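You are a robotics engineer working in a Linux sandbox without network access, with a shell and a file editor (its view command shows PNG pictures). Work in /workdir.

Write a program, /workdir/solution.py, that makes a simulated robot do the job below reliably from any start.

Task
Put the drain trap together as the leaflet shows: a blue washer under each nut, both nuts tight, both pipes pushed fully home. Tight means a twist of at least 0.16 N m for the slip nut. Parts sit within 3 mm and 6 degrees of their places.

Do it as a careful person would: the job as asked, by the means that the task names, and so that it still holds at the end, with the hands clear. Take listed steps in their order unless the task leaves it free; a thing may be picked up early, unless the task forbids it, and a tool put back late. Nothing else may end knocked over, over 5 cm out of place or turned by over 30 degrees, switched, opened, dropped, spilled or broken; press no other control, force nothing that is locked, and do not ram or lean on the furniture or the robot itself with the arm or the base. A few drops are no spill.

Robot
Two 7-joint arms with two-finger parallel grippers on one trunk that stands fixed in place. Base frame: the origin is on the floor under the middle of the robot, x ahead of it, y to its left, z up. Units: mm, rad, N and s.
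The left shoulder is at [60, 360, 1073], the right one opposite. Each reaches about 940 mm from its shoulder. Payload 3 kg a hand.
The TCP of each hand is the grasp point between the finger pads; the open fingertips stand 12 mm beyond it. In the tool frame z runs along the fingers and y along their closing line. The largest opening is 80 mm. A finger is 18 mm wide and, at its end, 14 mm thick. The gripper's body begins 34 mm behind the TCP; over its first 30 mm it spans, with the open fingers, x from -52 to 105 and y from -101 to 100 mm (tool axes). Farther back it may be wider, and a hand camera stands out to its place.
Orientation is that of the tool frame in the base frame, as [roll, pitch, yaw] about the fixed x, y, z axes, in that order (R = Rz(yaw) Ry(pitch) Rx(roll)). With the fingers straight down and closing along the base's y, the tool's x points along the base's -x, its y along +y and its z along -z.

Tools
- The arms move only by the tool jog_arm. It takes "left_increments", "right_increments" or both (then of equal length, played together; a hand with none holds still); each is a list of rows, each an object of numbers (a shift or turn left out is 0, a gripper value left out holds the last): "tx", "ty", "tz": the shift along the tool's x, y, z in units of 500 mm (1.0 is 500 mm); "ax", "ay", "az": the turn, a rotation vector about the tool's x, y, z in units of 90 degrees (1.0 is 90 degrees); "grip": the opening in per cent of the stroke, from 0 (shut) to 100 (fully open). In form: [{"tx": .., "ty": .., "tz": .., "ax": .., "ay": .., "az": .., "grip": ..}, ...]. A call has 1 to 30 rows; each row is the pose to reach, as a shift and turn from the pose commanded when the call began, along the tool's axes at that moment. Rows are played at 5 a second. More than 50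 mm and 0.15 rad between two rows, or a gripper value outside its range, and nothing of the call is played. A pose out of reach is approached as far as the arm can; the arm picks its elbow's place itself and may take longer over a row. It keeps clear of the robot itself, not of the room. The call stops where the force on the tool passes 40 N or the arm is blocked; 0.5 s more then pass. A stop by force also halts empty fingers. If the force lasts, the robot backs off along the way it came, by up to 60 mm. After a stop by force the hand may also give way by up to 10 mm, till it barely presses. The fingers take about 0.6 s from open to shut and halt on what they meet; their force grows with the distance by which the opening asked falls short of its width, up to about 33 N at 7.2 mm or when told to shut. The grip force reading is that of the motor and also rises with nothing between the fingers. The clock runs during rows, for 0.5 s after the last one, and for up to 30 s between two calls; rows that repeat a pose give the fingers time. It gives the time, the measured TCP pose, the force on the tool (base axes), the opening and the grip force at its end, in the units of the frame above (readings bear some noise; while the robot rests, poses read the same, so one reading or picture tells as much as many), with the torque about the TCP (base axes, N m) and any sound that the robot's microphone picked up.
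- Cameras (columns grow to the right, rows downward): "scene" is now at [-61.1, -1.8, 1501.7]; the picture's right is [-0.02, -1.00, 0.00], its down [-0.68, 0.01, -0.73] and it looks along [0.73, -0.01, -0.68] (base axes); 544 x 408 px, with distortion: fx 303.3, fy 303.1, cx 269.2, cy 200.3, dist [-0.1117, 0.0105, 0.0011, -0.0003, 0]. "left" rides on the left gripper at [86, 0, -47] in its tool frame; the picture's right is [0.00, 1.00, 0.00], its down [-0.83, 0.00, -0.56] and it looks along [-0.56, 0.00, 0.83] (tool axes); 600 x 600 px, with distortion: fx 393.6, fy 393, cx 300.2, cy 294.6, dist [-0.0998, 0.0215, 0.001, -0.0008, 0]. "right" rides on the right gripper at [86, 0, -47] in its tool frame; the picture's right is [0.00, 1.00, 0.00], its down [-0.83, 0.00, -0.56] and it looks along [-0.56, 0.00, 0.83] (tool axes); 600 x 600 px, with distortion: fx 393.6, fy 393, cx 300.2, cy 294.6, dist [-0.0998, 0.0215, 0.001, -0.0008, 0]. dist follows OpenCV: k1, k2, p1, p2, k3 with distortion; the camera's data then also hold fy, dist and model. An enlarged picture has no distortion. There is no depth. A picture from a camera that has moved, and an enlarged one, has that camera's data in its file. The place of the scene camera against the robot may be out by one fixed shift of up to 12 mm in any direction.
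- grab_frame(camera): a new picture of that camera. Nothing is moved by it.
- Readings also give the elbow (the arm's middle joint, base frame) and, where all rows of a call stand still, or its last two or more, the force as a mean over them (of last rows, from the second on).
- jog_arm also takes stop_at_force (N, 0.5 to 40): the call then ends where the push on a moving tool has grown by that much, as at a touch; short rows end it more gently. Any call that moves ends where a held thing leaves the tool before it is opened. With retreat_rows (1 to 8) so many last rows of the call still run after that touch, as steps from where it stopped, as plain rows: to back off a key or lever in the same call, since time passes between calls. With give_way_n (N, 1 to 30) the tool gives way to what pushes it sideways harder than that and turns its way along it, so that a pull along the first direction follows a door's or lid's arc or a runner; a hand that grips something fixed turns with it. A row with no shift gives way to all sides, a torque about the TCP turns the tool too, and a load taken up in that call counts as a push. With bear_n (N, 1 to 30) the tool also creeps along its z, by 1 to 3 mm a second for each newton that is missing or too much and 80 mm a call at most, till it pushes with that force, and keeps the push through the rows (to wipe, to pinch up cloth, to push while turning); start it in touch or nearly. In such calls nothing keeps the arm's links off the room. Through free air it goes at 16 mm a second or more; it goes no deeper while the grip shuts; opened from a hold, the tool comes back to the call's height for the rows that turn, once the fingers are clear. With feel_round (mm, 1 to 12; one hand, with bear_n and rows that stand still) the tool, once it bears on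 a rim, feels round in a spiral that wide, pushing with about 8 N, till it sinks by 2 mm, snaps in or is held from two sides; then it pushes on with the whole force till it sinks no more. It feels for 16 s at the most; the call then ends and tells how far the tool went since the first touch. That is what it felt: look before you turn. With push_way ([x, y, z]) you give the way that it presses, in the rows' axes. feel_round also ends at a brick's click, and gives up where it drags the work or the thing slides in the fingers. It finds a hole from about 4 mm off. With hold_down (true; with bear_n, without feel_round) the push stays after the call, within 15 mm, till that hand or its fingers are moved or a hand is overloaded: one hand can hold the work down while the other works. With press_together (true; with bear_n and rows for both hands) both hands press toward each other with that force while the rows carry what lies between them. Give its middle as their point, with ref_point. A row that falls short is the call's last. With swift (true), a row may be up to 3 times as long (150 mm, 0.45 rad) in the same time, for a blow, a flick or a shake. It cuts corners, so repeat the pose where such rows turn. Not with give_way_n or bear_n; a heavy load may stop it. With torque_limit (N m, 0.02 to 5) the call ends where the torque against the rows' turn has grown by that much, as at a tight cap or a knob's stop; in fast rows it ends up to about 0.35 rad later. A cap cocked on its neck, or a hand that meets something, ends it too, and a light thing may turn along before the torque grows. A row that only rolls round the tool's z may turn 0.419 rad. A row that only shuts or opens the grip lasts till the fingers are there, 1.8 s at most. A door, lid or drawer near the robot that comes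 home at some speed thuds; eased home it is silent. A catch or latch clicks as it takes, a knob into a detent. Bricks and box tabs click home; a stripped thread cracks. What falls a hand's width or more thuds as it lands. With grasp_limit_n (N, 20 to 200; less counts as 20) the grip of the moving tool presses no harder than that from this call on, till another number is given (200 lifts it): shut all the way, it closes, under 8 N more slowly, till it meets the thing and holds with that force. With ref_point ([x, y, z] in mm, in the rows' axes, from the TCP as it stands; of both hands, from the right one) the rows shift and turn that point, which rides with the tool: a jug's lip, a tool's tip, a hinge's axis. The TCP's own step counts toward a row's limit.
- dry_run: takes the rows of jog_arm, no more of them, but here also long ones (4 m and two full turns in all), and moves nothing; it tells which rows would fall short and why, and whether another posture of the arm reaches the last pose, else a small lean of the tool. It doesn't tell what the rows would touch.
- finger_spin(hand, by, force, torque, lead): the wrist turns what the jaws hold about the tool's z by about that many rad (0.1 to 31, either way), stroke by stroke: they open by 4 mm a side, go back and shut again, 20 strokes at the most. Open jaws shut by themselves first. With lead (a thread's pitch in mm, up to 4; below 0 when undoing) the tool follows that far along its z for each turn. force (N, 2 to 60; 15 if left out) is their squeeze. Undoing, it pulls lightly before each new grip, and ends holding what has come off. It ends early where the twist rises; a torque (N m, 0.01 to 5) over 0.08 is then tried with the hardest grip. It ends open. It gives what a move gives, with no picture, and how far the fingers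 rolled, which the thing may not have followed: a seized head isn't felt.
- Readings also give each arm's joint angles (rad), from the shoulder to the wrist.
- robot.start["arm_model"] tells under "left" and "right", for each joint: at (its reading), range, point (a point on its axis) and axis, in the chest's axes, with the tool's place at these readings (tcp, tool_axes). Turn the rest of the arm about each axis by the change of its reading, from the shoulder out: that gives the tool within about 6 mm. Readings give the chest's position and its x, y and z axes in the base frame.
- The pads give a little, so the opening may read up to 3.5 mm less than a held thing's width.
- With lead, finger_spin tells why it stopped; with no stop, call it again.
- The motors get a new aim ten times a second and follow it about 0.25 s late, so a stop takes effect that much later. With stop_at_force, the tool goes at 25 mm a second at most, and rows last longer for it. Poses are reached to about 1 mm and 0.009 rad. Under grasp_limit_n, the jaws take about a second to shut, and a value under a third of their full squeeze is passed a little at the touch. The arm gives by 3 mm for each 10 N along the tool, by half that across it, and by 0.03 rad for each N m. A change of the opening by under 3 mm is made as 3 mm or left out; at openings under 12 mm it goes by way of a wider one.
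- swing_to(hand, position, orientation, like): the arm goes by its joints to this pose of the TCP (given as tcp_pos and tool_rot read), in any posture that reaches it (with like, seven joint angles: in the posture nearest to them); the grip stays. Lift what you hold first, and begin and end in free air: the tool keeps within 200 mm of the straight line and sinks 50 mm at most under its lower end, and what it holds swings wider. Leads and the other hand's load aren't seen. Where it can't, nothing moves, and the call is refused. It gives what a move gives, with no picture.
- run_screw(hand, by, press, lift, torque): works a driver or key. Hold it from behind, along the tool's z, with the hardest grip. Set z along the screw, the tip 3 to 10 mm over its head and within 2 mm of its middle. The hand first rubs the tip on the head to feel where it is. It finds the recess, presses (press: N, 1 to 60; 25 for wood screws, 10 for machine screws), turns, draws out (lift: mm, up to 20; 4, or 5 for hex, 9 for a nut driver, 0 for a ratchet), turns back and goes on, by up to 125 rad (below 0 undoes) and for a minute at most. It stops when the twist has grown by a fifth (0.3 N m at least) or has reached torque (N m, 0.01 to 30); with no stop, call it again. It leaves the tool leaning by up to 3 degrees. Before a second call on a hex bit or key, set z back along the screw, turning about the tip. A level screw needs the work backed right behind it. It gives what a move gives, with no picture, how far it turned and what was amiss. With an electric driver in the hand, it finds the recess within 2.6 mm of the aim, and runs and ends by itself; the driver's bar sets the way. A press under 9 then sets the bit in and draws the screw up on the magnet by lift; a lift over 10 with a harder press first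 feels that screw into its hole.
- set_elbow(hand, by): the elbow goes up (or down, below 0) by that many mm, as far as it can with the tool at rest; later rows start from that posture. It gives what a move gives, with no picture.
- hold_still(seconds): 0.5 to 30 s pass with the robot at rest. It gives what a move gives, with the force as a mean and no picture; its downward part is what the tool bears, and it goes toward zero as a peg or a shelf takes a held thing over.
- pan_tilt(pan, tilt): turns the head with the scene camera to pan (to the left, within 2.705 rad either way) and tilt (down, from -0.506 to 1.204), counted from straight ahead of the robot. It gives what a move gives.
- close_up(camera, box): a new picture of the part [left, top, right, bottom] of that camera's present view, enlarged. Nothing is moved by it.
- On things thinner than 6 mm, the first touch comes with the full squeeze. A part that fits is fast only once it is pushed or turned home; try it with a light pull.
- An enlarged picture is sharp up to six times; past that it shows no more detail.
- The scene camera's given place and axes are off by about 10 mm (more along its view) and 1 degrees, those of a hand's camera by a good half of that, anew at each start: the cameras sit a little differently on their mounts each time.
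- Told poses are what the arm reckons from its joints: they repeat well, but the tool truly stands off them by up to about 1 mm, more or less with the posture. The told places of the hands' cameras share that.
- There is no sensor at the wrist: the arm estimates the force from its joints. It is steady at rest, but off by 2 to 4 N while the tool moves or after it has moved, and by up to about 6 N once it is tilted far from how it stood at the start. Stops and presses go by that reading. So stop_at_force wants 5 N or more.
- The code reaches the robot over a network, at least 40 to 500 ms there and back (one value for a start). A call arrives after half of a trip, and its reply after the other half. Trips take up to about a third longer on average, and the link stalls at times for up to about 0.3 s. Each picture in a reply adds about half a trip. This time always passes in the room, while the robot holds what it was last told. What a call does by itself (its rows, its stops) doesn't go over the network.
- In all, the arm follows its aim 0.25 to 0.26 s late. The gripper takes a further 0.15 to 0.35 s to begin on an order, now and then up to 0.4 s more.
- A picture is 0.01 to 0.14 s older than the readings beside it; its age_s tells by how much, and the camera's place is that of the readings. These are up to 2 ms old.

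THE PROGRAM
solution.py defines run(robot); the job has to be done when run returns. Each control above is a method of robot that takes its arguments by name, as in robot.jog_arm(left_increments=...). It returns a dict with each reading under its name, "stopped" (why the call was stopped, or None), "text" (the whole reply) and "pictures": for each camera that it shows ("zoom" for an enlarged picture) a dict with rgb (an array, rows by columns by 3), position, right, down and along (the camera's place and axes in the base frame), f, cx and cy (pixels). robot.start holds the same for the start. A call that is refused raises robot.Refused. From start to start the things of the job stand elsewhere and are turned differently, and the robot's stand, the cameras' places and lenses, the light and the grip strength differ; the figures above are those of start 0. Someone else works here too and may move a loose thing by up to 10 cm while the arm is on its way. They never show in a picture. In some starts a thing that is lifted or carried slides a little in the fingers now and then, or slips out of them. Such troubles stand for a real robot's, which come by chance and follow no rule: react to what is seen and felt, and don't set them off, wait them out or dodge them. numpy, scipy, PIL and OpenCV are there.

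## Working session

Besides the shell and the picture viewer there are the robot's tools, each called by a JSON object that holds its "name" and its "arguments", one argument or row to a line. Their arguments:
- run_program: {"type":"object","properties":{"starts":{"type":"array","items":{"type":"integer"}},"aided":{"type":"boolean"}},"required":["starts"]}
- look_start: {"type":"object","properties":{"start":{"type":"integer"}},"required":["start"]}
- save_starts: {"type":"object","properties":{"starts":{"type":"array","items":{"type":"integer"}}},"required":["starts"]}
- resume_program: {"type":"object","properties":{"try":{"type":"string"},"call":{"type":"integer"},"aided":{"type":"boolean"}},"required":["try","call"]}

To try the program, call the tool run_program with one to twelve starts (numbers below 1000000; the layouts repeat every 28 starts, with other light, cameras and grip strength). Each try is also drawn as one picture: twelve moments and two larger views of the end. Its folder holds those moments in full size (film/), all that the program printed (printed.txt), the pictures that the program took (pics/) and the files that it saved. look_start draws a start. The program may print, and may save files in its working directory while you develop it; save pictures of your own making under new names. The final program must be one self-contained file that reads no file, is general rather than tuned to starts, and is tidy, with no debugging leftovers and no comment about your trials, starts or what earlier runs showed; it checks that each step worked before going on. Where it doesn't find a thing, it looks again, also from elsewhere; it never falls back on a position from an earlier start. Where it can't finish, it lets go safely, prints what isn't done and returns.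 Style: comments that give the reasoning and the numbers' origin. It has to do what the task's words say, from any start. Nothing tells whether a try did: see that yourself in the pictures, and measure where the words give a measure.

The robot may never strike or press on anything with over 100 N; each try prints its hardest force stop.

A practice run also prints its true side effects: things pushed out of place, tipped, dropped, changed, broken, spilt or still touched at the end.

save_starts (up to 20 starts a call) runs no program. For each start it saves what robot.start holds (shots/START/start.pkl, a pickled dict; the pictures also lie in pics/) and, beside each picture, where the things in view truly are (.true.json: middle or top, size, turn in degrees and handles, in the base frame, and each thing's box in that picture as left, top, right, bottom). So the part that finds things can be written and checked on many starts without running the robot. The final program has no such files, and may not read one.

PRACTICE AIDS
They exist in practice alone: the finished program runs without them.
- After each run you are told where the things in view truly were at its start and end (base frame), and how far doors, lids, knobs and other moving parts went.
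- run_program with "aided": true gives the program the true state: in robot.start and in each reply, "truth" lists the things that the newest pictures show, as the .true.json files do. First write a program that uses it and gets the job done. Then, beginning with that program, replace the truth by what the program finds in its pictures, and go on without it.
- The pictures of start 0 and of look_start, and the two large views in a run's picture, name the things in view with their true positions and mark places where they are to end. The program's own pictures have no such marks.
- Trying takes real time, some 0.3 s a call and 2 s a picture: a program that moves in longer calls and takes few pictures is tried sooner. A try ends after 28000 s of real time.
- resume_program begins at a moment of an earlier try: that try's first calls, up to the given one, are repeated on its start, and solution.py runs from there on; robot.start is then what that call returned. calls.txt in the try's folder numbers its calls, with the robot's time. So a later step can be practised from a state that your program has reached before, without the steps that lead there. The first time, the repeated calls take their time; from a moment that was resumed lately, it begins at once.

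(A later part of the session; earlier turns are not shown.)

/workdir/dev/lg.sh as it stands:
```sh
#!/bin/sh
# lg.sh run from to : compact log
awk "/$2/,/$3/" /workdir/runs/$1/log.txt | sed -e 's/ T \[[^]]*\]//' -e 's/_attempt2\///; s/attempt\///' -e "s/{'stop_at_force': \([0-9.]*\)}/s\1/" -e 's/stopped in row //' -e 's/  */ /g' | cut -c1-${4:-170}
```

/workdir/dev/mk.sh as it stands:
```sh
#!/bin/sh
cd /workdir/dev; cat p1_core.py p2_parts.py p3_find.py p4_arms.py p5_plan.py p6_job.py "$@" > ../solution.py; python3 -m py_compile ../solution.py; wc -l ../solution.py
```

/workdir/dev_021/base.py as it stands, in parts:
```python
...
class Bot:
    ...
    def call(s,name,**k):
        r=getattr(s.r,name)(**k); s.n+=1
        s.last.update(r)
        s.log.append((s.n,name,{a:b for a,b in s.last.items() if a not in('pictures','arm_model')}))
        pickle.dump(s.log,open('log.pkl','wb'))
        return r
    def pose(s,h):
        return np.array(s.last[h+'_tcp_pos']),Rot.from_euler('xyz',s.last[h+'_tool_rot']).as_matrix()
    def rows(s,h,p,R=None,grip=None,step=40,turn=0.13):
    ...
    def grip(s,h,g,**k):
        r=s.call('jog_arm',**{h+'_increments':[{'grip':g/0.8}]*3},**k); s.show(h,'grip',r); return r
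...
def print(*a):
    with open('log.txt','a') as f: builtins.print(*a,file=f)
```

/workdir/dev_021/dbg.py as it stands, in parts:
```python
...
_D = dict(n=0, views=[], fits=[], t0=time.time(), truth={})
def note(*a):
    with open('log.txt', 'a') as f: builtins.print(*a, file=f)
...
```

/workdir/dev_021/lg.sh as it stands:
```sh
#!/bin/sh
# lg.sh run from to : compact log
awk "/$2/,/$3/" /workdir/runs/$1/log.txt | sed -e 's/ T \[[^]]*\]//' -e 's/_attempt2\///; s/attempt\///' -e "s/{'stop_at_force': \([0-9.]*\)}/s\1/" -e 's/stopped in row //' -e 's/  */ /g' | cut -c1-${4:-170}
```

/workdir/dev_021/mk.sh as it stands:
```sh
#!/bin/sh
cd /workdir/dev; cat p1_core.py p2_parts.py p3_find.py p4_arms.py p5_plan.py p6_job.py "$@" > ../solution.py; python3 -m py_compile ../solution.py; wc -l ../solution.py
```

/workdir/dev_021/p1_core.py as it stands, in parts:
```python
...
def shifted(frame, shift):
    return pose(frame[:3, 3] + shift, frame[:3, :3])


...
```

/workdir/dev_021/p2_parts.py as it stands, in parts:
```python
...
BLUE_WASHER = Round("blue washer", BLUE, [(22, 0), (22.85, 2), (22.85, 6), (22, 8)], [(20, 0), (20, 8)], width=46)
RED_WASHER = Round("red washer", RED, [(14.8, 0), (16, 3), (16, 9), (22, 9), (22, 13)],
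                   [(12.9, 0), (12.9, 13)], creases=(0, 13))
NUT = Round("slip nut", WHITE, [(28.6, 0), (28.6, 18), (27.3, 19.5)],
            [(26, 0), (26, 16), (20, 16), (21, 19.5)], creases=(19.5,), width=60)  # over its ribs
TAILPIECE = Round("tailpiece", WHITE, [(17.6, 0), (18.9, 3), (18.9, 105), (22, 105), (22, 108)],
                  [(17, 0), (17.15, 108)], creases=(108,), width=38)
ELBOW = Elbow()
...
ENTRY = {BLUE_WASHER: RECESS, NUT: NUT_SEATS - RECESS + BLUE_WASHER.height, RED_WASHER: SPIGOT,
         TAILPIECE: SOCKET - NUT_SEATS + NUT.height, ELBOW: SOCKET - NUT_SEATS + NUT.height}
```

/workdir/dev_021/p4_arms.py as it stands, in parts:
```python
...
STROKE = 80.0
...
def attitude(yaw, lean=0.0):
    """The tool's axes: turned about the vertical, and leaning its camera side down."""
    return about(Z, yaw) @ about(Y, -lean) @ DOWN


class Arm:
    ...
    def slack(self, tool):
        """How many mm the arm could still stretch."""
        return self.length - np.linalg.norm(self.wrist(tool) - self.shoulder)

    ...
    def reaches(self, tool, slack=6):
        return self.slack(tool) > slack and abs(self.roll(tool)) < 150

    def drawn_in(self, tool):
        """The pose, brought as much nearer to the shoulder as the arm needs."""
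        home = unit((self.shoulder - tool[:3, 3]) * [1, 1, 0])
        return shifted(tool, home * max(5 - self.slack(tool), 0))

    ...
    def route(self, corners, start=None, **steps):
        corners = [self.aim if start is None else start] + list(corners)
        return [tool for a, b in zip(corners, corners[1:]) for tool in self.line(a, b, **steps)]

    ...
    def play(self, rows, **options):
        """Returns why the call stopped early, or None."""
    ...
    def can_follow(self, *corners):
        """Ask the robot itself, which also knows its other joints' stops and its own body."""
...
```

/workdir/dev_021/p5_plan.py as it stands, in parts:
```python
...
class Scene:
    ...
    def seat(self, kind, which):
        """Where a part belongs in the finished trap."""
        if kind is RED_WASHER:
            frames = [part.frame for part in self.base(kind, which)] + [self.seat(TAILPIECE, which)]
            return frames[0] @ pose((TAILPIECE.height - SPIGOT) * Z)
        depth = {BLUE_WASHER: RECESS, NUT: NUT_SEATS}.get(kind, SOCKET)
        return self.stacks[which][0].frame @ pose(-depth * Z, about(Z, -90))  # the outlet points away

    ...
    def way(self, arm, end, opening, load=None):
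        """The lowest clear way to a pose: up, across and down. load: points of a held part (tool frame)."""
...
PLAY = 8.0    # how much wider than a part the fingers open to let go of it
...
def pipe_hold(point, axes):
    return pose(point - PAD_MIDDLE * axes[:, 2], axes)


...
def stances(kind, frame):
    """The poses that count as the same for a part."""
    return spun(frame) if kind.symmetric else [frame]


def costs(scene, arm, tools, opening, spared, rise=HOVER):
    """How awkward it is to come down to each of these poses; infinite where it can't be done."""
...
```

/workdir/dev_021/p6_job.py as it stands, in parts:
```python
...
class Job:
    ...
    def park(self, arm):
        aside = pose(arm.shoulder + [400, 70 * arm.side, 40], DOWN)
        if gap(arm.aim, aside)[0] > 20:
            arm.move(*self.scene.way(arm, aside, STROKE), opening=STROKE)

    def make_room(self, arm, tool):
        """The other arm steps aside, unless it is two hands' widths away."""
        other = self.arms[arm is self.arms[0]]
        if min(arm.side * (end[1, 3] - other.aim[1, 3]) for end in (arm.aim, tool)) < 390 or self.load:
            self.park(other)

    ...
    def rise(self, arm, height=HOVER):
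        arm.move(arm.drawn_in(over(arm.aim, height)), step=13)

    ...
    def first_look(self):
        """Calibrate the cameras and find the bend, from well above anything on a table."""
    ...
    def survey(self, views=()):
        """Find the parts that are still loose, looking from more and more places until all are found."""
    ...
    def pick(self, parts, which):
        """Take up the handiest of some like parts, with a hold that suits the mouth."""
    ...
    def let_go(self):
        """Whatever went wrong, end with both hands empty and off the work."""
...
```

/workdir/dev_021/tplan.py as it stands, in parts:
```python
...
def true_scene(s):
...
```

{"name": "run_program", "arguments": {
  "starts": [0,1,2,4,6,10,21,23,24,25,26,27],
  "aided": true
}}

```text
start 0: the program ran to its end; ended at 528 s after 262 calls; force stops 0; side effects: none; picture: runs/021_start0/film.png
truly, at the start (base frame, mm): slip washer middle [668.0, 125.0, 770.0], turned -90.0 degrees; slip washer middle [668.0, -95.0, 770.0], turned -90.0 degrees; flanged tailpiece middle [844.0, 198.0, 812.0], turned -80.0 degrees; outlet elbow middle [813.0, -185.0, 815.0], turned -90.0 degrees; flange washer middle [607.0, 224.0, 764.0], turned 95.0 degrees; slip nut middle [678.0, 225.0, 768.0], turned -90.0 degrees; slip nut middle [738.0, -182.0, 768.0], turned -122.0 degrees; trap bend middle [793.0, 15.0, 832.0], turned -90.0 degrees
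truly, at the end (base frame, mm): slip washer middle [793.0, 61.0, 907.0], turned -90.0 degrees; slip washer middle [793.0, -30.0, 877.0], turned -79.0 degrees; flanged tailpiece middle [793.0, 61.0, 930.0], turned -90.0 degrees; outlet elbow middle [794.0, -70.0, 902.0], turned -90.0 degrees; flange washer middle [793.0, 61.0, 982.0], turned 84.0 degrees; slip nut middle [793.0, 60.0, 905.0], turned -103.0 degrees; slip nut middle [793.0, -30.0, 875.0], turned -87.0 degrees
the red washer is no longer where it was seen
The trap is together.

start 1: the program ran to its end; ended at 1127 s after 396 calls; force stops 0; side effects: none; picture: runs/021_start1/film.png
truly, at the start (base frame, mm): slip washer middle [668.0, 175.0, 770.0], turned -90.0 degrees; slip washer middle [668.0, -45.0, 770.0], turned -90.0 degrees; flanged tailpiece middle [743.0, 225.0, 812.0], turned 0.0 degrees; outlet elbow middle [813.0, -135.0, 815.0], turned -90.0 degrees; flange washer middle [888.0, 44.0, 764.0], turned 177.0 degrees; slip nut middle [694.0, 107.0, 768.0], turned 93.0 degrees; slip nut middle [715.0, -160.0, 768.0], turned 34.0 degrees; trap bend middle [793.0, 65.0, 832.0], turned -90.0 degrees; trap board middle [743.0, 65.0, 789.0], turned -90.0 degrees
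truly, at the end (base frame, mm): flanged tailpiece middle [793.0, 111.0, 930.0], turned -6.0 degrees; outlet elbow middle [793.0, -20.0, 902.0], turned -90.0 degrees; flange washer middle [891.0, -178.0, 764.0], turned 176.0 degrees; slip nut middle [793.0, 20.0, 875.0], turned 43.0 degrees; slip nut middle [793.0, 110.0, 905.0], turned 51.0 degrees
the outlet elbow did not stay at the low mouth
no outlet elbow was found
no outlet elbow was found
no outlet elbow was found
no outlet elbow was found
no outlet elbow was found
no outlet elbow was found
Giving up: 7 attempts failed
Not done: fit the outlet elbow at the low mouth
Not done: fit the red washer at the high mouth
Not done: align the outlet elbow at the low mouth

start 2: the program ran to its end; ended at 1206 s after 396 calls; force stops 0; side effects: none; picture: runs/021_start2/film.png
truly, at the start (base frame, mm): slip washer middle [668.0, 175.0, 770.0], turned -90.0 degrees; slip washer middle [668.0, -45.0, 770.0], turned -90.0 degrees; flanged tailpiece middle [839.0, 209.0, 812.0], turned 70.0 degrees; outlet elbow middle [813.0, -135.0, 815.0], turned -90.0 degrees; flange washer middle [879.0, 72.0, 764.0], turned 30.0 degrees; slip nut middle [624.0, 244.0, 768.0], turned 82.0 degrees; slip nut middle [737.0, -113.0, 768.0], turned -88.0 degrees; trap bend middle [793.0, 65.0, 832.0], turned -90.0 degrees; trap board middle [743.0, 65.0, 789.0], turned -90.0 degrees
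truly, at the end (base frame, mm): flanged tailpiece middle [793.0, 110.0, 930.0], turned 109.0 degrees; outlet elbow middle [793.0, -20.0, 902.0], turned -90.0 degrees; flange washer middle [880.0, -178.0, 764.0], turned 21.0 degrees; slip nut middle [793.0, 20.0, 875.0], turned 41.0 degrees; slip nut middle [793.0, 110.0, 905.0], turned -117.0 degrees
the outlet elbow did not stay at the low mouth
no outlet elbow was found
no outlet elbow was found
no outlet elbow was found
no outlet elbow was found
no outlet elbow was found
no outlet elbow was found
Giving up: 7 attempts failed
Not done: fit the outlet elbow at the low mouth
Not done: fit the red washer at the high mouth
Not done: align the outlet elbow at the low mouth

start 4: the program ran to its end; ended at 463 s after 229 calls; force stops 0; side effects: none; picture: runs/021_start4/film.png
truly, at the start (base frame, mm): slip washer middle [668.0, 225.0, 770.0], turned -90.0 degrees; slip washer middle [668.0, 5.0, 770.0], turned -90.0 degrees; flanged tailpiece middle [779.0, 346.0, 812.0], turned 169.0 degrees; outlet elbow middle [813.0, -85.0, 815.0], turned -90.0 degrees; flange washer middle [602.0, 62.0, 764.0], turned 162.0 degrees; slip nut middle [631.0, 297.0, 768.0], turned 105.0 degrees; slip nut middle [735.0, -14.0, 768.0], turned -89.0 degrees
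truly, at the end (base frame, mm): slip washer middle [793.0, 160.0, 907.0], turned -94.0 degrees; slip washer middle [793.0, 70.0, 877.0], turned -101.0 degrees; flanged tailpiece middle [794.0, 161.0, 930.0], turned 152.0 degrees; outlet elbow middle [794.0, 30.0, 902.0], turned -90.0 degrees; flange washer middle [794.0, 161.0, 982.0], turned 178.0 degrees; slip nut middle [793.0, 70.0, 875.0], turned 64.0 degrees; slip nut middle [793.0, 160.0, 905.0], turned -118.0 degrees
The trap is together.

start 6: the program ran to its end; ended at 543 s after 263 calls; force stops 0; side effects: none; picture: runs/021_start6/film.png
truly, at the start (base frame, mm): slip washer middle [668.0, 25.0, 770.0], turned -90.0 degrees; slip washer middle [668.0, -195.0, 770.0], turned -90.0 degrees; flanged tailpiece middle [767.0, 212.0, 794.0], turned 89.0 degrees; outlet elbow middle [813.0, -285.0, 815.0], turned -90.0 degrees; flange washer middle [885.0, -260.0, 764.0], turned -25.0 degrees; slip nut middle [582.0, -108.0, 763.0], turned -107.0 degrees; slip nut middle [742.0, -299.0, 768.0], turned -23.0 degrees
truly, at the end (base frame, mm): slip washer middle [793.0, -131.0, 877.0], turned -95.0 degrees; slip washer middle [794.0, -40.0, 907.0], turned -85.0 degrees; flanged tailpiece middle [794.0, -41.0, 930.0], turned 74.0 degrees; outlet elbow middle [794.0, -171.0, 902.0], turned -89.0 degrees; flange washer middle [794.0, -40.0, 982.0], turned 13.0 degrees; slip nut middle [793.0, -130.0, 875.0], turned -107.0 degrees; slip nut middle [793.0, -40.0, 905.0], turned 10.0 degrees
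the outlet elbow does not sit right at the low mouth
The trap is together.

start 10: the program ran to its end; ended at 1150 s after 391 calls; force stops 0; side effects: none; picture: runs/021_start10/film.png
truly, at the start (base frame, mm): slip washer middle [668.0, 125.0, 770.0], turned -90.0 degrees; slip washer middle [668.0, -95.0, 770.0], turned -90.0 degrees; flanged tailpiece middle [796.0, 343.0, 761.0], turned 169.0 degrees; outlet elbow middle [813.0, -185.0, 815.0], turned -90.0 degrees; flange washer middle [602.0, -186.0, 764.0], turned -23.0 degrees; slip nut middle [584.0, 130.0, 764.0], turned -87.0 degrees; slip nut middle [678.0, -195.0, 768.0], turned -90.0 degrees; trap bend middle [793.0, 15.0, 832.0], turned -90.0 degrees; trap board middle [743.0, 15.0, 789.0], turned -90.0 degrees
truly, at the end (base frame, mm): flanged tailpiece middle [793.0, 60.0, 930.0], turned 8.0 degrees; outlet elbow middle [793.0, -70.0, 902.0], turned -90.0 degrees; flange washer middle [602.0, -186.0, 764.0], turned -23.0 degrees; slip nut middle [793.0, 60.0, 905.0], turned -55.0 degrees; slip nut middle [793.0, -30.0, 875.0], turned -62.0 degrees
the outlet elbow did not stay at the low mouth
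no outlet elbow was found
no outlet elbow was found
no outlet elbow was found
no outlet elbow was found
no grasp reaches the outlet elbow
no outlet elbow was found
Giving up: 7 attempts failed
Not done: fit the outlet elbow at the low mouth
Not done: fit the red washer at the high mouth
Not done: align the outlet elbow at the low mouth

start 21: the program ran to its end; ended at 619 s after 271 calls; force stops 0; side effects: none; picture: runs/021_start21/film.png
truly, at the start (base frame, mm): slip washer middle [668.0, 125.0, 770.0], turned -90.0 degrees; slip washer middle [668.0, -95.0, 770.0], turned -90.0 degrees; flanged tailpiece middle [792.0, 303.0, 794.0], turned -34.0 degrees; outlet elbow middle [813.0, -185.0, 815.0], turned -90.0 degrees; flange washer middle [600.0, 221.0, 764.0], turned 73.0 degrees; slip nut middle [882.0, 103.0, 768.0], turned 98.0 degrees; slip nut middle [747.0, -159.0, 768.0], turned -5.0 degrees; trap bend middle [793.0, 15.0, 832.0], turned -90.0 degrees
truly, at the end (base frame, mm): slip washer middle [793.0, -30.0, 877.0], turned -113.0 degrees; slip washer middle [793.0, 60.0, 907.0], turned -71.0 degrees; flanged tailpiece middle [794.0, 60.0, 930.0], turned -53.0 degrees; outlet elbow middle [793.0, -70.0, 902.0], turned -90.0 degrees; flange washer middle [794.0, 60.0, 982.0], turned 72.0 degrees; slip nut middle [793.0, 60.0, 905.0], turned 67.0 degrees; slip nut middle [793.0, -30.0, 875.0], turned 13.0 degrees
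The trap is together.

start 23: the program ran to its end; ended at 580 s after 250 calls; force stops 0; side effects: none; picture: runs/021_start23/film.png
truly, at the start (base frame, mm): slip washer middle [668.0, 125.0, 770.0], turned -90.0 degrees; slip washer middle [668.0, -95.0, 770.0], turned -90.0 degrees; flanged tailpiece middle [741.0, 250.0, 812.0], turned 87.0 degrees; outlet elbow middle [813.0, -185.0, 815.0], turned -90.0 degrees; flange washer middle [707.0, 47.0, 764.0], turned 18.0 degrees; slip nut middle [583.0, 27.0, 763.0], turned 157.0 degrees; slip nut middle [749.0, -146.0, 768.0], turned 179.0 degrees; trap bend middle [793.0, 15.0, 832.0], turned -90.0 degrees; trap board middle [743.0, 15.0, 789.0], turned -90.0 degrees
truly, at the end (base frame, mm): slip washer middle [794.0, 60.0, 907.0], turned -93.0 degrees; slip washer middle [794.0, -31.0, 877.0], turned -102.0 degrees; flanged tailpiece middle [794.0, 60.0, 930.0], turned 81.0 degrees; outlet elbow middle [795.0, -71.0, 902.0], turned -89.0 degrees; flange washer middle [794.0, 60.0, 982.0], turned -5.0 degrees; slip nut middle [793.0, -30.0, 875.0], turned 136.0 degrees; slip nut middle [793.0, 60.0, 905.0], turned -160.0 degrees
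The trap is together.

start 24: the program ran to its end; ended at 603 s after 290 calls; force stops 0; side effects: none; picture: runs/021_start24/film.png
truly, at the start (base frame, mm): slip washer middle [668.0, 225.0, 770.0], turned -90.0 degrees; slip washer middle [668.0, 5.0, 770.0], turned -90.0 degrees; flanged tailpiece middle [714.0, 415.0, 794.0], turned 99.0 degrees; outlet elbow middle [813.0, -85.0, 815.0], turned -90.0 degrees; flange washer middle [619.0, 144.0, 764.0], turned -36.0 degrees; slip nut middle [605.0, 298.0, 768.0], turned 15.0 degrees; slip nut middle [720.0, -110.0, 768.0], turned 5.0 degrees
truly, at the end (base frame, mm): slip washer middle [793.0, 70.0, 877.0], turned -115.0 degrees; slip washer middle [793.0, 161.0, 907.0], turned -85.0 degrees; flanged tailpiece middle [793.0, 160.0, 930.0], turned 77.0 degrees; outlet elbow middle [793.0, 30.0, 902.0], turned -90.0 degrees; flange washer middle [793.0, 160.0, 982.0], turned -64.0 degrees; slip nut middle [793.0, 71.0, 875.0], turned -28.0 degrees; slip nut middle [793.0, 161.0, 905.0], turned 14.0 degrees
the left hand did not get through: stopped in row 6 (left hand): the held thing left the tool; the commanded pose is now the measured one
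the left hand did not get through: stopped in row 9 (left hand): the held thing left the tool; the commanded pose is now the measured one
the left hand did not get through: stopped in row 5 (left hand): the held thing left the tool; the commanded pose is now the measured one
The trap is together.

start 25: the program ran to its end; ended at 1100 s after 388 calls; force stops 0; side effects: none; picture: runs/021_start25/film.png
truly, at the start (base frame, mm): slip washer middle [668.0, 125.0, 770.0], turned -90.0 degrees; slip washer middle [668.0, -95.0, 770.0], turned -90.0 degrees; flanged tailpiece middle [853.0, 239.0, 812.0], turned -35.0 degrees; outlet elbow middle [813.0, -185.0, 815.0], turned -90.0 degrees; flange washer middle [601.0, 161.0, 764.0], turned -55.0 degrees; slip nut middle [637.0, 37.0, 768.0], turned 58.0 degrees; slip nut middle [725.0, -190.0, 768.0], turned -4.0 degrees; trap bend middle [793.0, 15.0, 832.0], turned -90.0 degrees
truly, at the end (base frame, mm): flanged tailpiece middle [794.0, 61.0, 930.0], turned -47.0 degrees; outlet elbow middle [794.0, -70.0, 902.0], turned -89.0 degrees; flange washer middle [601.0, 161.0, 764.0], turned -56.0 degrees; slip nut middle [793.0, 60.0, 905.0], turned 69.0 degrees; slip nut middle [793.0, -30.0, 875.0], turned 24.0 degrees
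the right hand fell short of its aim
no outlet elbow was found
no outlet elbow was found
no outlet elbow was found
no outlet elbow was found
no outlet elbow was found
no outlet elbow was found
Giving up: 7 attempts failed
Not done: fit the outlet elbow at the low mouth
Not done: fit the red washer at the high mouth
Not done: align the outlet elbow at the low mouth

start 26: the program ran to its end; ended at 512 s after 246 calls; force stops 0; side effects: none; picture: runs/021_start26/film.png
truly, at the start (base frame, mm): slip washer middle [668.0, 125.0, 770.0], turned -90.0 degrees; slip washer middle [668.0, -95.0, 770.0], turned -90.0 degrees; flanged tailpiece middle [734.0, 133.0, 812.0], turned 25.0 degrees; outlet elbow middle [813.0, -185.0, 815.0], turned -90.0 degrees; flange washer middle [613.0, -28.0, 764.0], turned -10.0 degrees; slip nut middle [583.0, 91.0, 764.0], turned 153.0 degrees; slip nut middle [678.0, -195.0, 768.0], turned -90.0 degrees; trap bend middle [793.0, 15.0, 832.0], turned -90.0 degrees
truly, at the end (base frame, mm): slip washer middle [793.0, 60.0, 907.0], turned -77.0 degrees; slip washer middle [793.0, -30.0, 877.0], turned -80.0 degrees; flanged tailpiece middle [793.0, 60.0, 930.0], turned 25.0 degrees; outlet elbow middle [794.0, -70.0, 902.0], turned -89.0 degrees; flange washer middle [793.0, 59.0, 982.0], turned 1.0 degrees; slip nut middle [793.0, 60.0, 905.0], turned -170.0 degrees; slip nut middle [793.0, -30.0, 875.0], turned -61.0 degrees
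The trap is together.

start 27: the program ran to its end; ended at 512 s after 255 calls; force stops 0; side effects: none; picture: runs/021_start27/film.png
truly, at the start (base frame, mm): slip washer middle [668.0, 175.0, 770.0], turned -90.0 degrees; slip washer middle [668.0, -45.0, 770.0], turned -90.0 degrees; flanged tailpiece middle [737.0, 293.0, 812.0], turned 0.0 degrees; outlet elbow middle [813.0, -135.0, 815.0], turned -90.0 degrees; flange washer middle [877.0, 25.0, 764.0], turned -15.0 degrees; slip nut middle [619.0, 285.0, 768.0], turned 78.0 degrees; slip nut middle [722.0, -122.0, 768.0], turned 81.0 degrees; trap bend middle [793.0, 65.0, 832.0], turned -90.0 degrees; trap board middle [743.0, 65.0, 789.0], turned -90.0 degrees
truly, at the end (base frame, mm): slip washer middle [793.0, 110.0, 907.0], turned -85.0 degrees; slip washer middle [792.0, 20.0, 877.0], turned -104.0 degrees; flanged tailpiece middle [793.0, 110.0, 930.0], turned -12.0 degrees; outlet elbow middle [793.0, -20.0, 902.0], turned -90.0 degrees; flange washer middle [793.0, 109.0, 982.0], turned -30.0 degrees; slip nut middle [793.0, 20.0, 875.0], turned 38.0 degrees; slip nut middle [793.0, 110.0, 905.0], turned 69.0 degrees
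The trap is together.
```

```bash
cd /workdir/dev && for s in 1 2 10 6 25; do echo == $s; grep -m1 -B9 -A1 "PRINT.*\(elbow\|short\)" ../runs/021_start$s/log.txt | sed -e 's/ T \[[^]]*\]//' -e 's/  */ /g' | cut -c1-230; done
```

```text
== 1
 TRUE flanged tailpiece [793.0, 109.0, 931.0] yaw -6.0 tilt 1 [876.0, 985.0]
 TRUE outlet elbow [793.0, -19.0, 903.0] yaw -90.0 tilt 2 [843.0, 963.0]
 TRUE slip nut [793.0, 19.0, 875.0] yaw 43.0 tilt 1 [864.0, 885.0]
 TRUE slip nut [793.0, 109.0, 905.0] yaw 51.0 tilt 1 [895.0, 916.0]
 228 505.8 attempt/fit/release/grip r [793.1, -42.4, 943.8] y91.1 t18.6 F [-1.2, 1.5, -0.5] E [338.3, -284.0, 1227.1] o 70.5 0.1 
 TRUE flanged tailpiece [793.0, 111.0, 930.0] yaw -6.0 tilt 0 [876.0, 984.0]
 TRUE outlet elbow [793.0, -20.0, 902.0] yaw -90.0 tilt 4 [840.0, 964.0]
 229 507.4 fit/release/rise/move r [785.6, -42.4, 992.8] y91.1 t18.6 F [0.2, 0.9, -0.1] E [325.0, -287.9, 1250.2] o 70.5 0.0 
 fit 89 view 57 outlet_elbow [791.63 21.57 844.24] d [-0.96 1.56 0.4 ] axis [ 0.74 -2.64] yaw -90.3 share 0.42
PRINT the outlet elbow did not stay at the low mouth
 231 508.8 _attempt2/attempt/let_go/grip r [785.7, -42.3, 992.9] y91.1 t18.6 F [0.2, 0.8, -0.2] E [325.0, -287.9, 1250.2] o 80.0 0.0 
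== 2
 TRUE flanged tailpiece [793.0, 108.0, 931.0] yaw 109.0 tilt 1 [876.0, 985.0]
 TRUE outlet elbow [793.0, -19.0, 903.0] yaw -90.0 tilt 2 [843.0, 963.0]
 TRUE slip nut [793.0, 19.0, 875.0] yaw 41.0 tilt 1 [864.0, 885.0]
 TRUE slip nut [793.0, 109.0, 905.0] yaw -117.0 tilt 1 [895.0, 916.0]
 228 527.9 attempt/fit/release/grip r [792.0, -41.2, 944.9] y91.6 t18.5 F [0.3, -2.1, 0.6] E [335.0, -284.0, 1233.1] o 70.1 0.0 
 TRUE flanged tailpiece [793.0, 110.0, 930.0] yaw 109.0 tilt 0 [876.0, 984.0]
 TRUE outlet elbow [793.0, -20.0, 902.0] yaw -90.0 tilt 4 [840.0, 964.0]
 229 529.6 fit/release/rise/move r [783.2, -41.3, 993.3] y91.4 t18.5 F [-0.7, -3.2, -1.0] E [319.9, -287.8, 1257.0] o 70.1 0.0 
 fit 89 view 57 outlet_elbow [792.89 21.2 845.07] d [-0.93 1.6 0.56] axis [ 0.51 -2.6 ] yaw -90.7 share 0.46
PRINT the outlet elbow did not stay at the low mouth
 231 531.1 _attempt2/attempt/let_go/grip r [783.2, -41.1, 993.4] y91.6 t18.5 F [-0.9, -3.3, -0.8] E [319.9, -287.8, 1257.0] o 80.0 0.1 
== 10
 221 492.4 attempt/fit/lower/move r [793.8, -89.9, 988.7] y90.3 t14.7 F [1.1, -0.1, 0.6] E [341.9, -299.2, 1225.0] o 36.6 29.0 
 TRUE outlet elbow [794.0, -67.0, 946.0] yaw -90.0 tilt 0 [888.0, 1004.0]
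 222 498.4 attempt/fit/lower/feel r {'stop_at_force': 11.0} [793.4, -90.6, 945.2] y90.4 t15.1 F [1.0, 0.0, 2.2] E [346.9, -300.2, 1217.0] o 36.6 28.9 STOP stopped in row 27 (right hand): the force on the tool changed by as much as
 TRUE flanged tailpiece [793.0, 60.0, 930.0] yaw 8.0 tilt 0 [876.0, 984.0]
 TRUE outlet elbow [793.0, -67.0, 903.0] yaw -90.0 tilt 1 [844.0, 963.0]
 223 499.8 attempt/fit/release/grip r [792.9, -90.5, 944.5] y90.3 t15.1 F [0.3, 0.2, 0.9] E [348.0, -299.9, 1214.8] o 69.6 0.1 
 TRUE outlet elbow [793.0, -70.0, 902.0] yaw -90.0 tilt 4 [840.0, 964.0]
 224 501.5 fit/release/rise/move r [793.5, -89.8, 994.8] y90.3 t15.1 F [-0.1, -0.2, 0.4] E [342.0, -300.1, 1226.1] o 69.6 0.1 
 fit 82 view 55 outlet_elbow [793.46 -30.27 843.93] d [ 0.01 -0.48 -0.65] axis [-0.3 -0.84] yaw -89.7 share 0.31
PRINT the outlet elbow did not stay at the low mouth
 226 503.2 _attempt2/attempt/let_go/grip r [793.5, -89.8, 994.9] y90.3 t15.1 F [-0.1, -0.3, 0.4] E [342.0, -300.1, 1226.1] o 79.9 0.1 
== 6
 TRUE slip nut [793.0, -41.0, 906.0] yaw 10.0 tilt 1 [895.0, 916.0]
 TRUE trap bend [793.0, -85.0, 832.0] yaw -90.0 tilt 1 [757.0, 907.0]
 209 460.5 attempt/fit/release/grip r [793.4, -193.1, 943.6] y90.0 t15.2 F [1.8, -1.7, -0.6] E [337.0, -338.1, 1245.0] o 69.4 0.0 
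 TRUE slip washer [794.0, -39.0, 907.0] yaw -85.0 tilt 0 [903.0, 911.0]
 TRUE flanged tailpiece [793.0, -40.0, 930.0] yaw 75.0 tilt 0 [876.0, 984.0]
 TRUE outlet elbow [793.0, -170.0, 902.0] yaw -90.0 tilt 4 [840.0, 964.0]
 210 462.2 fit/release/rise/move r [793.9, -193.3, 993.2] y90.0 t15.2 F [1.0, -2.6, -2.3] E [329.0, -338.0, 1257.2] o 69.4 0.0 
 fit 89 view 57 outlet_elbow [ 793.19 -132.21 843.5 ] d [0.01 0.48 0.1 ] axis [ 0.08 -1.34] yaw -89.8 share 0.67
SEAT False outlet elbow low [ 1.63 0.53 -3.07] tilt 1.3
PRINT the outlet elbow does not sit right at the low mouth
SEAT False outlet elbow low [ 1.63 0.53 -3.07] tilt 1.3
== 25
 TRUE slip washer [794.0, 59.0, 908.0] yaw -87.0 tilt 1 [903.0, 912.0]
 TRUE slip washer [794.0, -31.0, 876.0] yaw -81.0 tilt 1 [872.0, 881.0]
 TRUE flanged tailpiece [794.0, 59.0, 931.0] yaw -47.0 tilt 1 [876.0, 985.0]
 TRUE outlet elbow [794.0, -70.0, 902.0] yaw -90.0 tilt 2 [842.0, 963.0]
 TRUE slip nut [794.0, 59.0, 906.0] yaw 69.0 tilt 1 [895.0, 916.0]
 TRUE slip nut [794.0, -31.0, 874.0] yaw 24.0 tilt 1 [864.0, 885.0]
 221 459.2 attempt/fit/release/grip r [794.7, -93.6, 943.3] y89.7 t15.1 F [0.2, -1.4, 1.7] E [355.0, -301.0, 1201.1] o 70.0 0.1 
 TRUE outlet elbow [794.0, -70.0, 902.0] yaw -89.0 tilt 5 [840.0, 965.0]
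 222 460.8 fit/release/rise/move r [796.4, -90.9, 984.6] y89.7 t15.1 F [-0.8, -0.4, 0.2] E [351.9, -298.0, 1204.8] o 70.0 0.1 
PRINT the right hand fell short of its aim
 223 462.0 _attempt2/attempt/let_go/grip r [796.5, -90.9, 984.7] y89.7 t15.1 F [-0.9, -0.4, 0.2] E [351.9, -298.0, 1204.8] o 80.0 0.0 
```

```bash
cd /workdir/dev && grep -B12 -A14 "PRINT.*held thing" ../runs/021_start24/log.txt | sed -e 's/ T \[[^]]*\]//' -e 's/  */ /g' -e 's/ E \[[^]]*\]//' | grep -v "^ fit" | cut -c1-170
```

```text
 15 48.1 fit/pick/travel/move l [666.3, 224.4, 832.6] y-9.5 t5.2 F [0.7, -0.8, 0.3] o 62.1 0.1 
 17 50.1 attempt/fit/pick/move l [667.0, 223.3, 798.3] y-9.5 t5.2 F [1.4, -0.1, 2.1] o 62.1 0.0 
 19 52.1 attempt/fit/pick/feel l {'stop_at_force': 7.0} [667.7, 223.6, 778.6] y-9.5 t5.2 F [0.7, -0.3, 1.0] o 62.1 0.0 
 20 53.4 attempt/fit/pick/grip l [667.7, 223.6, 778.7] y-9.5 t5.2 F [0.6, -0.3, 1.0] o 44.4 43.4 
 21 55.1 fit/pick/rise/move l [667.5, 223.8, 828.8] y-9.5 t4.9 F [0.3, 0.2, 0.6] o 44.4 43.9 
 TRUE slip washer [668.0, 225.0, 820.0] yaw -90.0 tilt 1 [816.0, 825.0]
 23 57.7 fit/lower/travel/move l [679.4, 208.2, 949.2] y-12.5 t5.0 F [0.7, -0.8, 1.1] o 31.9 0.1 STOP stopped in row 6 (left hand): the held thing left the tool; the comm
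 TRUE slip washer [659.0, 227.0, 770.0] yaw -88.0 tilt 0 [766.0, 774.0]
PRINT the left hand did not get through: stopped in row 6 (left hand): the held thing left the tool; the commanded pose is now the measured one
 24 59.0 _attempt2/attempt/let_go/grip l [679.5, 208.6, 949.1] y-12.4 t5.0 F [0.5, -0.9, 1.1] o 42.0 0.0 
 25 60.7 attempt/let_go/rise/move l [679.5, 208.9, 999.4] y-12.4 t5.0 F [0.8, -0.9, -1.1] o 42.0 0.0 
 26 64.0 attempt/survey/travel/move l [619.9, 314.7, 1138.4] y-14.9 t0.1 F [2.0, -0.1, -0.5] o 80.0 0.1 
 28 68.2 attempt/survey/travel/move r [621.9, -85.4, 1137.2] y14.7 t0.1 F [3.4, -2.3, 0.3] o 80.0 0.0 
 30 71.9 attempt/survey/travel/move r [761.5, -175.8, 1098.7] y70.0 t0.3 F [1.7, -0.1, 2.1] o 80.0 0.2 
 32 75.5 attempt/survey/travel/move l [760.0, 404.9, 1098.6] y-70.0 t0.2 F [-0.4, -0.9, 0.0] o 80.0 0.1 
find_parts [11, 12, 13, 14] 14s
 tailpiece [712.84 413.8 794.43] [0. 0. 1.]
 blue washer [657.48 226.42 772.03] [ 0.01 -0. 1. ]
 blue washer [666.68 5.62 771.5 ] [ 0.01 -0. 1. ]
 red washer [617.99 144.15 765.62] [-0.01 -0. 1. ]
 outlet elbow [811.63 -77.15 826.79] [ 0.01 -0.05 1. ]
 slip nut [ 718.63 -108.89 768.35] [-0.01 -0.02 1. ]
 slip nut [603.64 297.01 768.34] [0.02 0.04 1. ]
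--
 228 489.4 attempt/fit/pick/move l [618.0, 143.5, 796.5] y-25.8 t0.5 F [0.0, -0.2, 1.5] o 60.0 0.1 
 230 491.6 attempt/fit/pick/feel l {'stop_at_force': 7.0} [618.1, 143.3, 775.6] y-25.8 t0.5 F [0.3, -0.3, 1.1] o 60.0 0.0 
 231 492.9 attempt/fit/pick/grip l [618.2, 143.3, 775.6] y-25.8 t0.5 F [0.3, -0.4, 1.1] o 42.6 42.9 
 TRUE flange washer [619.0, 144.0, 765.0] yaw -36.0 tilt 0 [758.0, 771.0]
 232 494.6 fit/pick/rise/move l [617.3, 143.3, 825.6] y-25.8 t0.5 F [1.1, -0.2, -0.7] o 42.6 42.5 
 TRUE flange washer [618.0, 144.0, 814.0] yaw -36.0 tilt 0 [808.0, 821.0]
 234 497.7 fit/lower/travel/move l [698.6, 150.6, 1001.7] y-23.2 t0.4 F [0.2, -1.2, -0.2] o 29.9 0.1 STOP stopped in row 9 (left hand): the held thing left the tool; the 
 TRUE flange washer [668.0, 151.0, 764.0] yaw -48.0 tilt 0 [758.0, 771.0]
PRINT the left hand did not get through: stopped in row 9 (left hand): the held thing left the tool; the commanded pose is now the measured one
 235 499.0 _attempt2/attempt/let_go/grip l [698.6, 150.6, 1001.7] y-23.2 t0.6 F [0.3, -1.0, -0.3] o 40.0 0.1 
 236 500.7 attempt/let_go/rise/move l [698.4, 150.8, 1051.5] y-23.2 t0.6 F [0.3, -0.1, -1.3] o 40.0 0.2 
 237 504.1 attempt/survey/travel/move l [620.5, 314.4, 1138.5] y-15.1 t0.1 F [0.1, -0.4, 0.3] o 80.0 0.0 
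 239 508.3 attempt/survey/travel/move r [622.4, -86.2, 1138.8] y14.6 t0.2 F [2.8, -1.3, 1.3] o 80.0 0.0 
 241 511.9 attempt/survey/travel/move r [761.9, -175.5, 1099.3] y69.6 t0.2 F [1.7, -1.8, 2.1] o 80.0 0.2 
 243 515.5 attempt/survey/travel/move l [760.0, 405.4, 1098.8] y-69.8 t0.2 F [0.4, -0.1, -0.6] o 80.0 0.1 
find_parts [66, 67, 68, 69] 1s
 red washer [666.94 151.19 765.3 ] [ 0.01 -0. 1. ]
 245 521.2 can_reach/make_room/park/move r [459.4, -428.2, 1112.4] y-0.2 t0.1 F [1.0, -0.9, 0.1] o 80.0 0.0 
 247 525.7 fit/pick/travel/move l [667.2, 151.2, 826.7] y-15.6 t0.2 F [1.9, -0.4, 0.5] o 60.0 0.0 
 249 527.8 attempt/fit/pick/move l [667.3, 150.2, 795.8] y-15.6 t0.2 F [0.8, -0.8, 0.7] o 60.0 0.0 
 251 530.0 attempt/fit/pick/feel l {'stop_at_force': 7.0} [667.0, 150.5, 775.2] y-15.6 t0.2 F [0.5, -0.1, 0.3] o 60.0 0.1 
 252 531.2 attempt/fit/pick/grip l [667.0, 150.5, 775.3] y-15.6 t0.2 F [0.5, -0.3, 0.5] o 43.2 42.8 
 253 533.0 fit/pick/rise/move l [667.2, 150.5, 825.3] y-15.6 t0.2 F [-0.4, -0.7, -0.6] o 29.9 0.0 STOP stopped in row 5 (left hand): the held thing left the tool; the com
 TRUE flange washer [668.0, 152.0, 764.0] yaw -65.0 tilt 0 [758.0, 771.0]
PRINT the left hand did not get through: stopped in row 5 (left hand): the held thing left the tool; the commanded pose is now the measured one
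 254 534.1 _attempt2/attempt/let_go/grip l [667.2, 150.5, 825.3] y-15.6 t0.2 F [-0.4, -0.6, -0.6] o 40.0 0.0 
 255 535.8 attempt/let_go/rise/move l [667.0, 150.5, 875.3] y-15.6 t0.2 F [0.9, 0.7, -0.6] o 40.0 0.0 
 256 539.7 attempt/survey/travel/move l [621.0, 314.6, 1139.1] y-15.1 t0.1 F [0.0, 1.2, -0.9] o 80.0 0.0 
 258 543.9 attempt/survey/travel/move r [622.4, -86.1, 1138.6] y14.9 t0.4 F [1.2, -0.3, 0.2] o 80.0 0.0 
 260 547.6 attempt/survey/travel/move r [761.8, -175.5, 1098.1] y69.8 t0.1 F [2.2, -1.2, -0.5] o 80.0 0.1 
 262 551.2 attempt/survey/travel/move l [760.1, 405.3, 1098.3] y-70.1 t0.1 F [0.5, 0.9, 0.2] o 80.0 0.0 
find_parts [72, 73, 74, 75] 1s
 red washer [666.47 151.29 765.21] [-0. -0. 1.]
 264 556.9 can_reach/make_room/park/move r [459.4, -429.0, 1113.5] y-0.1 t0.1 F [1.1, -1.7, 0.4] o 80.0 0.0 
 266 561.2 fit/pick/travel/move l [665.9, 151.1, 826.6] y-21.7 t0.3 F [1.4, -0.3, 1.3] o 60.0 0.1 
 268 563.2 attempt/fit/pick/move l [667.2, 151.1, 795.6] y-21.7 t0.3 F [0.5, -0.5, 1.3] o 60.0 0.0 
 270 565.5 attempt/fit/pick/feel l {'stop_at_force': 7.0} [666.5, 151.2, 775.3] y-21.7 t0.3 F [0.1, -0.7, 1.0] o 60.0 0.0 
```

```bash
cd /workdir/dev && ./lg.sh 021_start25 "STEP.*elbow low" "PRINT" 250 | grep -v "TRUE\|^ fit"; python3 - <<'EOF'
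exec(open('tplan.py').read().split("if __name__")[0])
np.set_printoptions(precision=1,suppress=True,linewidth=200)
for s in (25,10,1,6):
    sc,arms=true_scene(s); a=arms[1]; print(s,a.shoulder,a.length,a.wrist_back,a.wrist_aside, a.slack(pose([794.7,-93.6,993],attitude(90,15))))
m=a.robot.start['arm_model']['right']
for k,v in m.items(): print(k,np.array(v).round(3).tolist())
EOF
grep -n "^22[0-4]" ../runs/021_start25/calls.txt | cut -c1-300
```

```text
STEP 202 fit outlet elbow low real 1321
 203 430.6 can_reach/make_room/park/move l [459.9, 430.1, 1110.2] y-0.2 t0.1 F [0.7, -2.9, -0.3] E [-9.1, 359.0, 1392.1] o 79.6 0.0 
 205 436.0 fit/pick/travel/move r [812.3, -211.2, 906.2] y91.5 t19.1 F [-1.6, -0.3, -0.1] E [359.0, -357.0, 1204.1] o 54.0 0.1 
 207 437.8 fit/pick/move r [813.8, -209.2, 875.0] y90.0 t18.7 F [-0.7, -2.8, 0.2] E [366.1, -354.1, 1185.8] o 54.0 0.0 
 209 439.8 fit/pick/feel r s7.0 [813.1, -209.8, 855.3] y90.0 t18.2 F [0.5, -1.3, 1.1] E [369.2, -353.0, 1177.8] o 54.0 0.1 
 210 441.2 fit/pick/grip r [813.0, -209.8, 855.4] y90.0 t18.2 F [0.3, -1.2, 1.2] E [369.2, -353.0, 1177.8] o 36.8 20.7 
 211 442.9 fit/pick/rise/move r [815.0, -210.1, 905.6] y90.0 t18.2 F [-0.8, 0.0, -1.2] E [362.1, -353.0, 1197.9] o 36.8 20.6 
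 213 446.3 fit/lower/travel/move r [794.0, -90.5, 1024.5] y89.8 t14.8 F [-1.0, 0.9, 0.5] E [348.9, -295.1, 1210.1] o 36.8 21.2 
 215 448.1 fit/lower/move r [793.9, -90.5, 1005.3] y89.8 t14.8 F [-0.2, -0.8, -1.0] E [349.9, -297.1, 1210.2] o 36.8 20.5 
 217 449.8 fit/lower/move r [793.5, -90.5, 989.5] y89.8 t14.8 F [-1.4, -3.6, 1.3] E [350.2, -298.1, 1209.1] o 36.8 21.1 
 219 451.3 fit/lower/move r [794.6, -90.6, 987.5] y89.8 t14.8 F [-1.4, -3.2, 1.9] E [350.8, -297.9, 1206.9] o 36.8 21.7 
 220 457.5 fit/lower/feel r s11.0 [794.7, -93.4, 943.2] y89.8 t15.1 F [-0.3, -6.8, 11.5] E [355.1, -300.9, 1200.0] o 36.8 20.8 
 221 459.2 fit/release/grip r [794.7, -93.6, 943.3] y89.7 t15.1 F [0.2, -1.4, 1.7] E [355.0, -301.0, 1201.1] o 70.0 0.1 
 222 460.8 fit/release/rise/move r [796.4, -90.9, 984.6] y89.7 t15.1 F [-0.8, -0.4, 0.2] E [351.9, -298.0, 1204.8] o 70.0 0.1 
PRINT the right hand fell short of its aim
25 [  59.9 -360.2 1073. ] 719.4430200167865 206.97073 87.96448096628896 32.70310260186193
10 [  60.1 -359.9 1072.9] 719.326781480966 207.0064 88.04710062770947 32.920787767562615
1 [  60.  -360.  1072.9] 719.3562456093531 207.08377 88.0268690261576 32.80122701867492
6 [  60.  -360.1 1072.9] 719.4627025159177 206.97464 87.94134798142679 32.80497041278136
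at [0.067, -0.409, 0.08, 2.387, 0.036, 1.164, 0.128]
range [[-2.862, 2.862], [-1.728, 1.728], [-2.862, 2.862], [0.105, 3.037], [-2.862, 2.862], [-0.576, 3.124], [-3.648, 2.077]]
point [[60.0, -360.0, 0.0], [60.0, -360.0, 0.0], [-65.3, -368.4, 290.0], [9.5, -356.7, 322.7], [391.3, -305.2, 246.0], [391.3, -305.2, 246.0], [478.4, -293.9, 138.9]]
axis [[0.0, 0.0, 1.0], [-0.067, 0.998, 0.0], [-0.397, -0.027, 0.918], [-0.14, 0.99, -0.032], [0.91, 0.116, -0.397], [-0.126, 0.992, 0.001], [-0.002, 0.001, -1.0]]
220:220 457.5 s jog_arm
221:221 459.2 s jog_arm
222:222 460.8 s jog_arm
223:223 462.0 s jog_arm
224:224 463.6 s jog_armTraceback (most recent call last):
  File "<stdin>", line 6, in <module>
numpy._core._exceptions._UFuncOutputCastingError: Cannot cast ufunc 'multiply' output from dtype('float64') to dtype('bool') with casting rule 'same_kind'
```

```bash
cd /workdir/dev && cat tfind.py util.py show.py; grep -n "find_parts" ../runs/021_start1/log.txt | head
```

```text
import sys,time
for f in('p1_core','p2_parts','p3_find','util'): exec(open(f+'.py').read())
NAME={'slip washer':BLUE_WASHER,'slip nut':NUT,'flange washer':RED_WASHER,'flanged tailpiece':TAILPIECE,'outlet elbow':ELBOW}
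ims=[]
for f in sys.argv[1:]:
    out,T,mounts=pickle.load(open(f+'/survey.pkl','rb')); t0=time.time(); M={}
    for h,m in zip(HANDS,mounts):
        M[h],sh=find_mount([o[1] for o in out if o[0]==h],m,79.93); print(h,round(sh,2),end=' ')
    views=[]
    for h,p,tool,o in out[2:]:
        v=View(p,tool@M[h]); hide_fingers(v,tool,o); views.append(v)
    bench=find_bench(views); print(f,bench[:3,3],np.degrees(rotation_vector(bench)),time.time()-t0)
    parts=find_parts(views,bench,[BLUE_WASHER]*2+[NUT]*2+[TAILPIECE,ELBOW,RED_WASHER]); print(time.time()-t0)
    for k,fr in parts:
        c=carry(fr,k.middle if k is not ELBOW else [38,0,58]); t=min((t for t in T if NAME.get(t['name']) is k),key=lambda t:np.linalg.norm(c-t['centre']))
        print('  ',k.name,c,c-t['centre'],round(angle(fr[:3,2],Z)),t['tilt'],np.array([fit([v],k.edges,fr,[2,2,2,3,3,3],(5,2.5,1.5),k.middle)[1] for v in views]))
    ims+=[overlay(v,[(fr,k.edges) for k,fr in parts]+[(bench,both_mouths)],600,crop=False) for v in views[1:4]]
sheet(ims[:6],3)
import json,pickle,glob,os
np.set_printoptions(precision=2,suppress=True,linewidth=200)
_a=np.arcsin(0.562)
TOLD=pose([85.75,0,-47.5],np.array([[0,1,0],[-np.cos(_a),0,-np.sin(_a)],[-np.sin(_a),0,np.cos(_a)]]).T)
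def load(f):
    p=json.load(open(f[:-4]+'.json')); p['rgb']=cv2.imread(f)[...,::-1].copy(); return p
def overlay(view,items,size=480,pad=1.25,crop=True):
    pts=[]
    for frame,model in items:
        e=model(carry(inverse(frame),view.eye)); at,n=drawn(view,frame,e); off,good=snap(view,at,n,e[:,3],1.5)
        pts.append(np.c_[at,good&(abs(off)<.8),view.shows(at)])
    pts=np.concatenate(pts) if pts else np.zeros((0,4)); H=view.rgb.shape[0]
    if crop:
        q=pts[:,:2].clip(0,H); c=(q.min(0)+q.max(0))/2; w=max(20,(q.max(0)-q.min(0)).max()*pad)
    else: c=np.array([H/2,H/2]); w=H
    s=size/w; M=np.array([[-s,0,size/2+s*c[0]],[0,-s,size/2+s*c[1]]])
    im=cv2.warpAffine(view.rgb[...,::-1].clip(0,255).astype('u1'),M,(size,size),flags=cv2.INTER_CUBIC)
    for u,v,g,sh in pts:
        if not sh: continue
        x,y=M@[u,v,1]; cv2.circle(im,(int(round(x)),int(round(y))),1,(0,255,0) if g else (255,0,255),-1)
    return im
def sheet(ims,cols,f='/workdir/pics/m.png'):
    ims=list(ims)
    while len(ims)%cols: ims.append(0*ims[0])
    cv2.imwrite(f,np.vstack([np.hstack(ims[i:i+cols]) for i in range(0,len(ims),cols)]))
# show.py run cols size items... ; item = fit index, or vN for a whole view
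import sys
for f in('p1_core','p2_parts','util'): exec(open('/workdir/dev/'+f+'.py').read())
def loadrun(run):
    return pickle.load(open(glob.glob(f'/workdir/runs/{run}/dbg.pkl')[0],'rb'))
def mkview(V,i):
    h,p,tool,o,mount,n=V[i]; p=dict(p,rgb=cv2.imdecode(p['jpg'],1)[...,::-1]); v=View(p,tool@mount); hide_fingers(v,tool,o); v.tool=tool; v.id=i; return v
if __name__=='__main__':
    V,F=loadrun(sys.argv[1]); size=int(sys.argv[3]); ims=[]
    for it in sys.argv[4:]:
        if '_start' in it: V,F=loadrun(it); continue
        if it[0]=='v': im=overlay(mkview(V,int(it[1:])),[],size,crop=False); txt=it
        else:
            vi,fr,e,sh,what=F[int(it)]; im=overlay(mkview(V,vi),[(fr,lambda eye:e.astype(float))],size,1.4); txt=f'{it} {what[-22:]} {sh:.2f}'
        cv2.putText(im,txt,(4,14),0,.45,(0,255,255),1); ims.append(im)
    sheet(ims,int(sys.argv[2]))
21:find_parts [2, 3, 4, 5, 6, 7] 23s
437:find_parts [58, 59, 60, 61] 3s
443:find_parts [58, 59, 60, 61, 62, 63] 6s
448:find_parts [58, 59, 60, 61, 62, 63, 64, 65] 6s
452:find_parts [58, 59, 60, 61, 62, 63, 64, 65, 66, 67] 6s
456:find_parts [58, 59, 60, 61, 62, 63, 64, 65, 66, 67, 68, 69] 9s
463:find_parts [70, 71, 72, 73] 3s
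469:find_parts [70, 71, 72, 73, 74, 75] 4s
474:find_parts [70, 71, 72, 73, 74, 75, 76, 77] 6s
478:find_parts [70, 71, 72, 73, 74, 75, 76, 77, 78, 79] 7s
```

```bash
cd /workdir/dev && cat > x_drop.py <<'EOF'
def _xrun(self):
    import json
    self.survey(self.first_look())
    for arm in self.arms: self.park(arm)
    rng=np.random.default_rng(int(abs(self.robot.start['pictures']['left']['f'])*1000))
    out=[]
    for arm in self.arms:
        for which in ('low',):
            for lean in (-80,-70,-60,-50,50,60,70,80):
                line=''
                for yaw in range(-180,180,20):
                    t=pipe_hold(self.scene.seat(ELBOW,which)[:3,3]+60*Z,attitude(yaw,lean))
                    ok=arm.can_follow(shifted(t,80*Z),t); line+=('#' if arm.reaches(t) else '+') if ok else ('x' if arm.reaches(t) else '.')
                    if not ok and arm.reaches(t): out.append((arm.hand,lean,yaw,_D['dry'][:200]))
                note('MAP',arm.hand[0],'%4d'%lean,line)
    pickle.dump(out,open('dry.pkl','wb'))
    for kind,which in ((TAILPIECE,'high'),(ELBOW,'low'),(RED_WASHER,'high'),(NUT,'high'),(NUT,'low'),(BLUE_WASHER,'high')):
        try:
            self.pick([p for p in self.scene.loose if p.kind is kind],which)
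            L=self.load; arm=L.arm; spins=stances(kind,pose()); sc=self.scene
            each=costs(sc,arm,[sc.seat(kind,which)@s@L.hold for s in spins],kind.width+PLAY,sc.stacks[which],ENTRY[kind]+4)
            end=arm.drawn_in(shifted(sc.seat(kind,which),(ENTRY[kind]+40)*Z)@spins[each.argmin()]@L.hold)
            self.make_room(arm,end)
            tools=arm.route(sc.way(arm,end,arm.opening,L.skin))[:28]; k=rng.integers(1,len(tools)+1)
            arm.play(arm.rows(tools[:max(k-3,0)])+arm.rows(tools[max(k-3,0):k],kind.width+6))
            self.load=None; arm.grip(STROKE); self.rise(arm,80); self.park(arm); self.robot.hold_still(seconds=4)
            note('DROP',kind.name,k,len(tools)); arm.call('grab_frame',camera='scene')
            self.survey()
        except (Trouble,self.robot.Refused) as e:
            print(e); self.let_go(); self.survey()
Job.run=_xrun
EOF
./mk.sh dbg.py x_drop.py
```

```text
1666 ../solution.py
```

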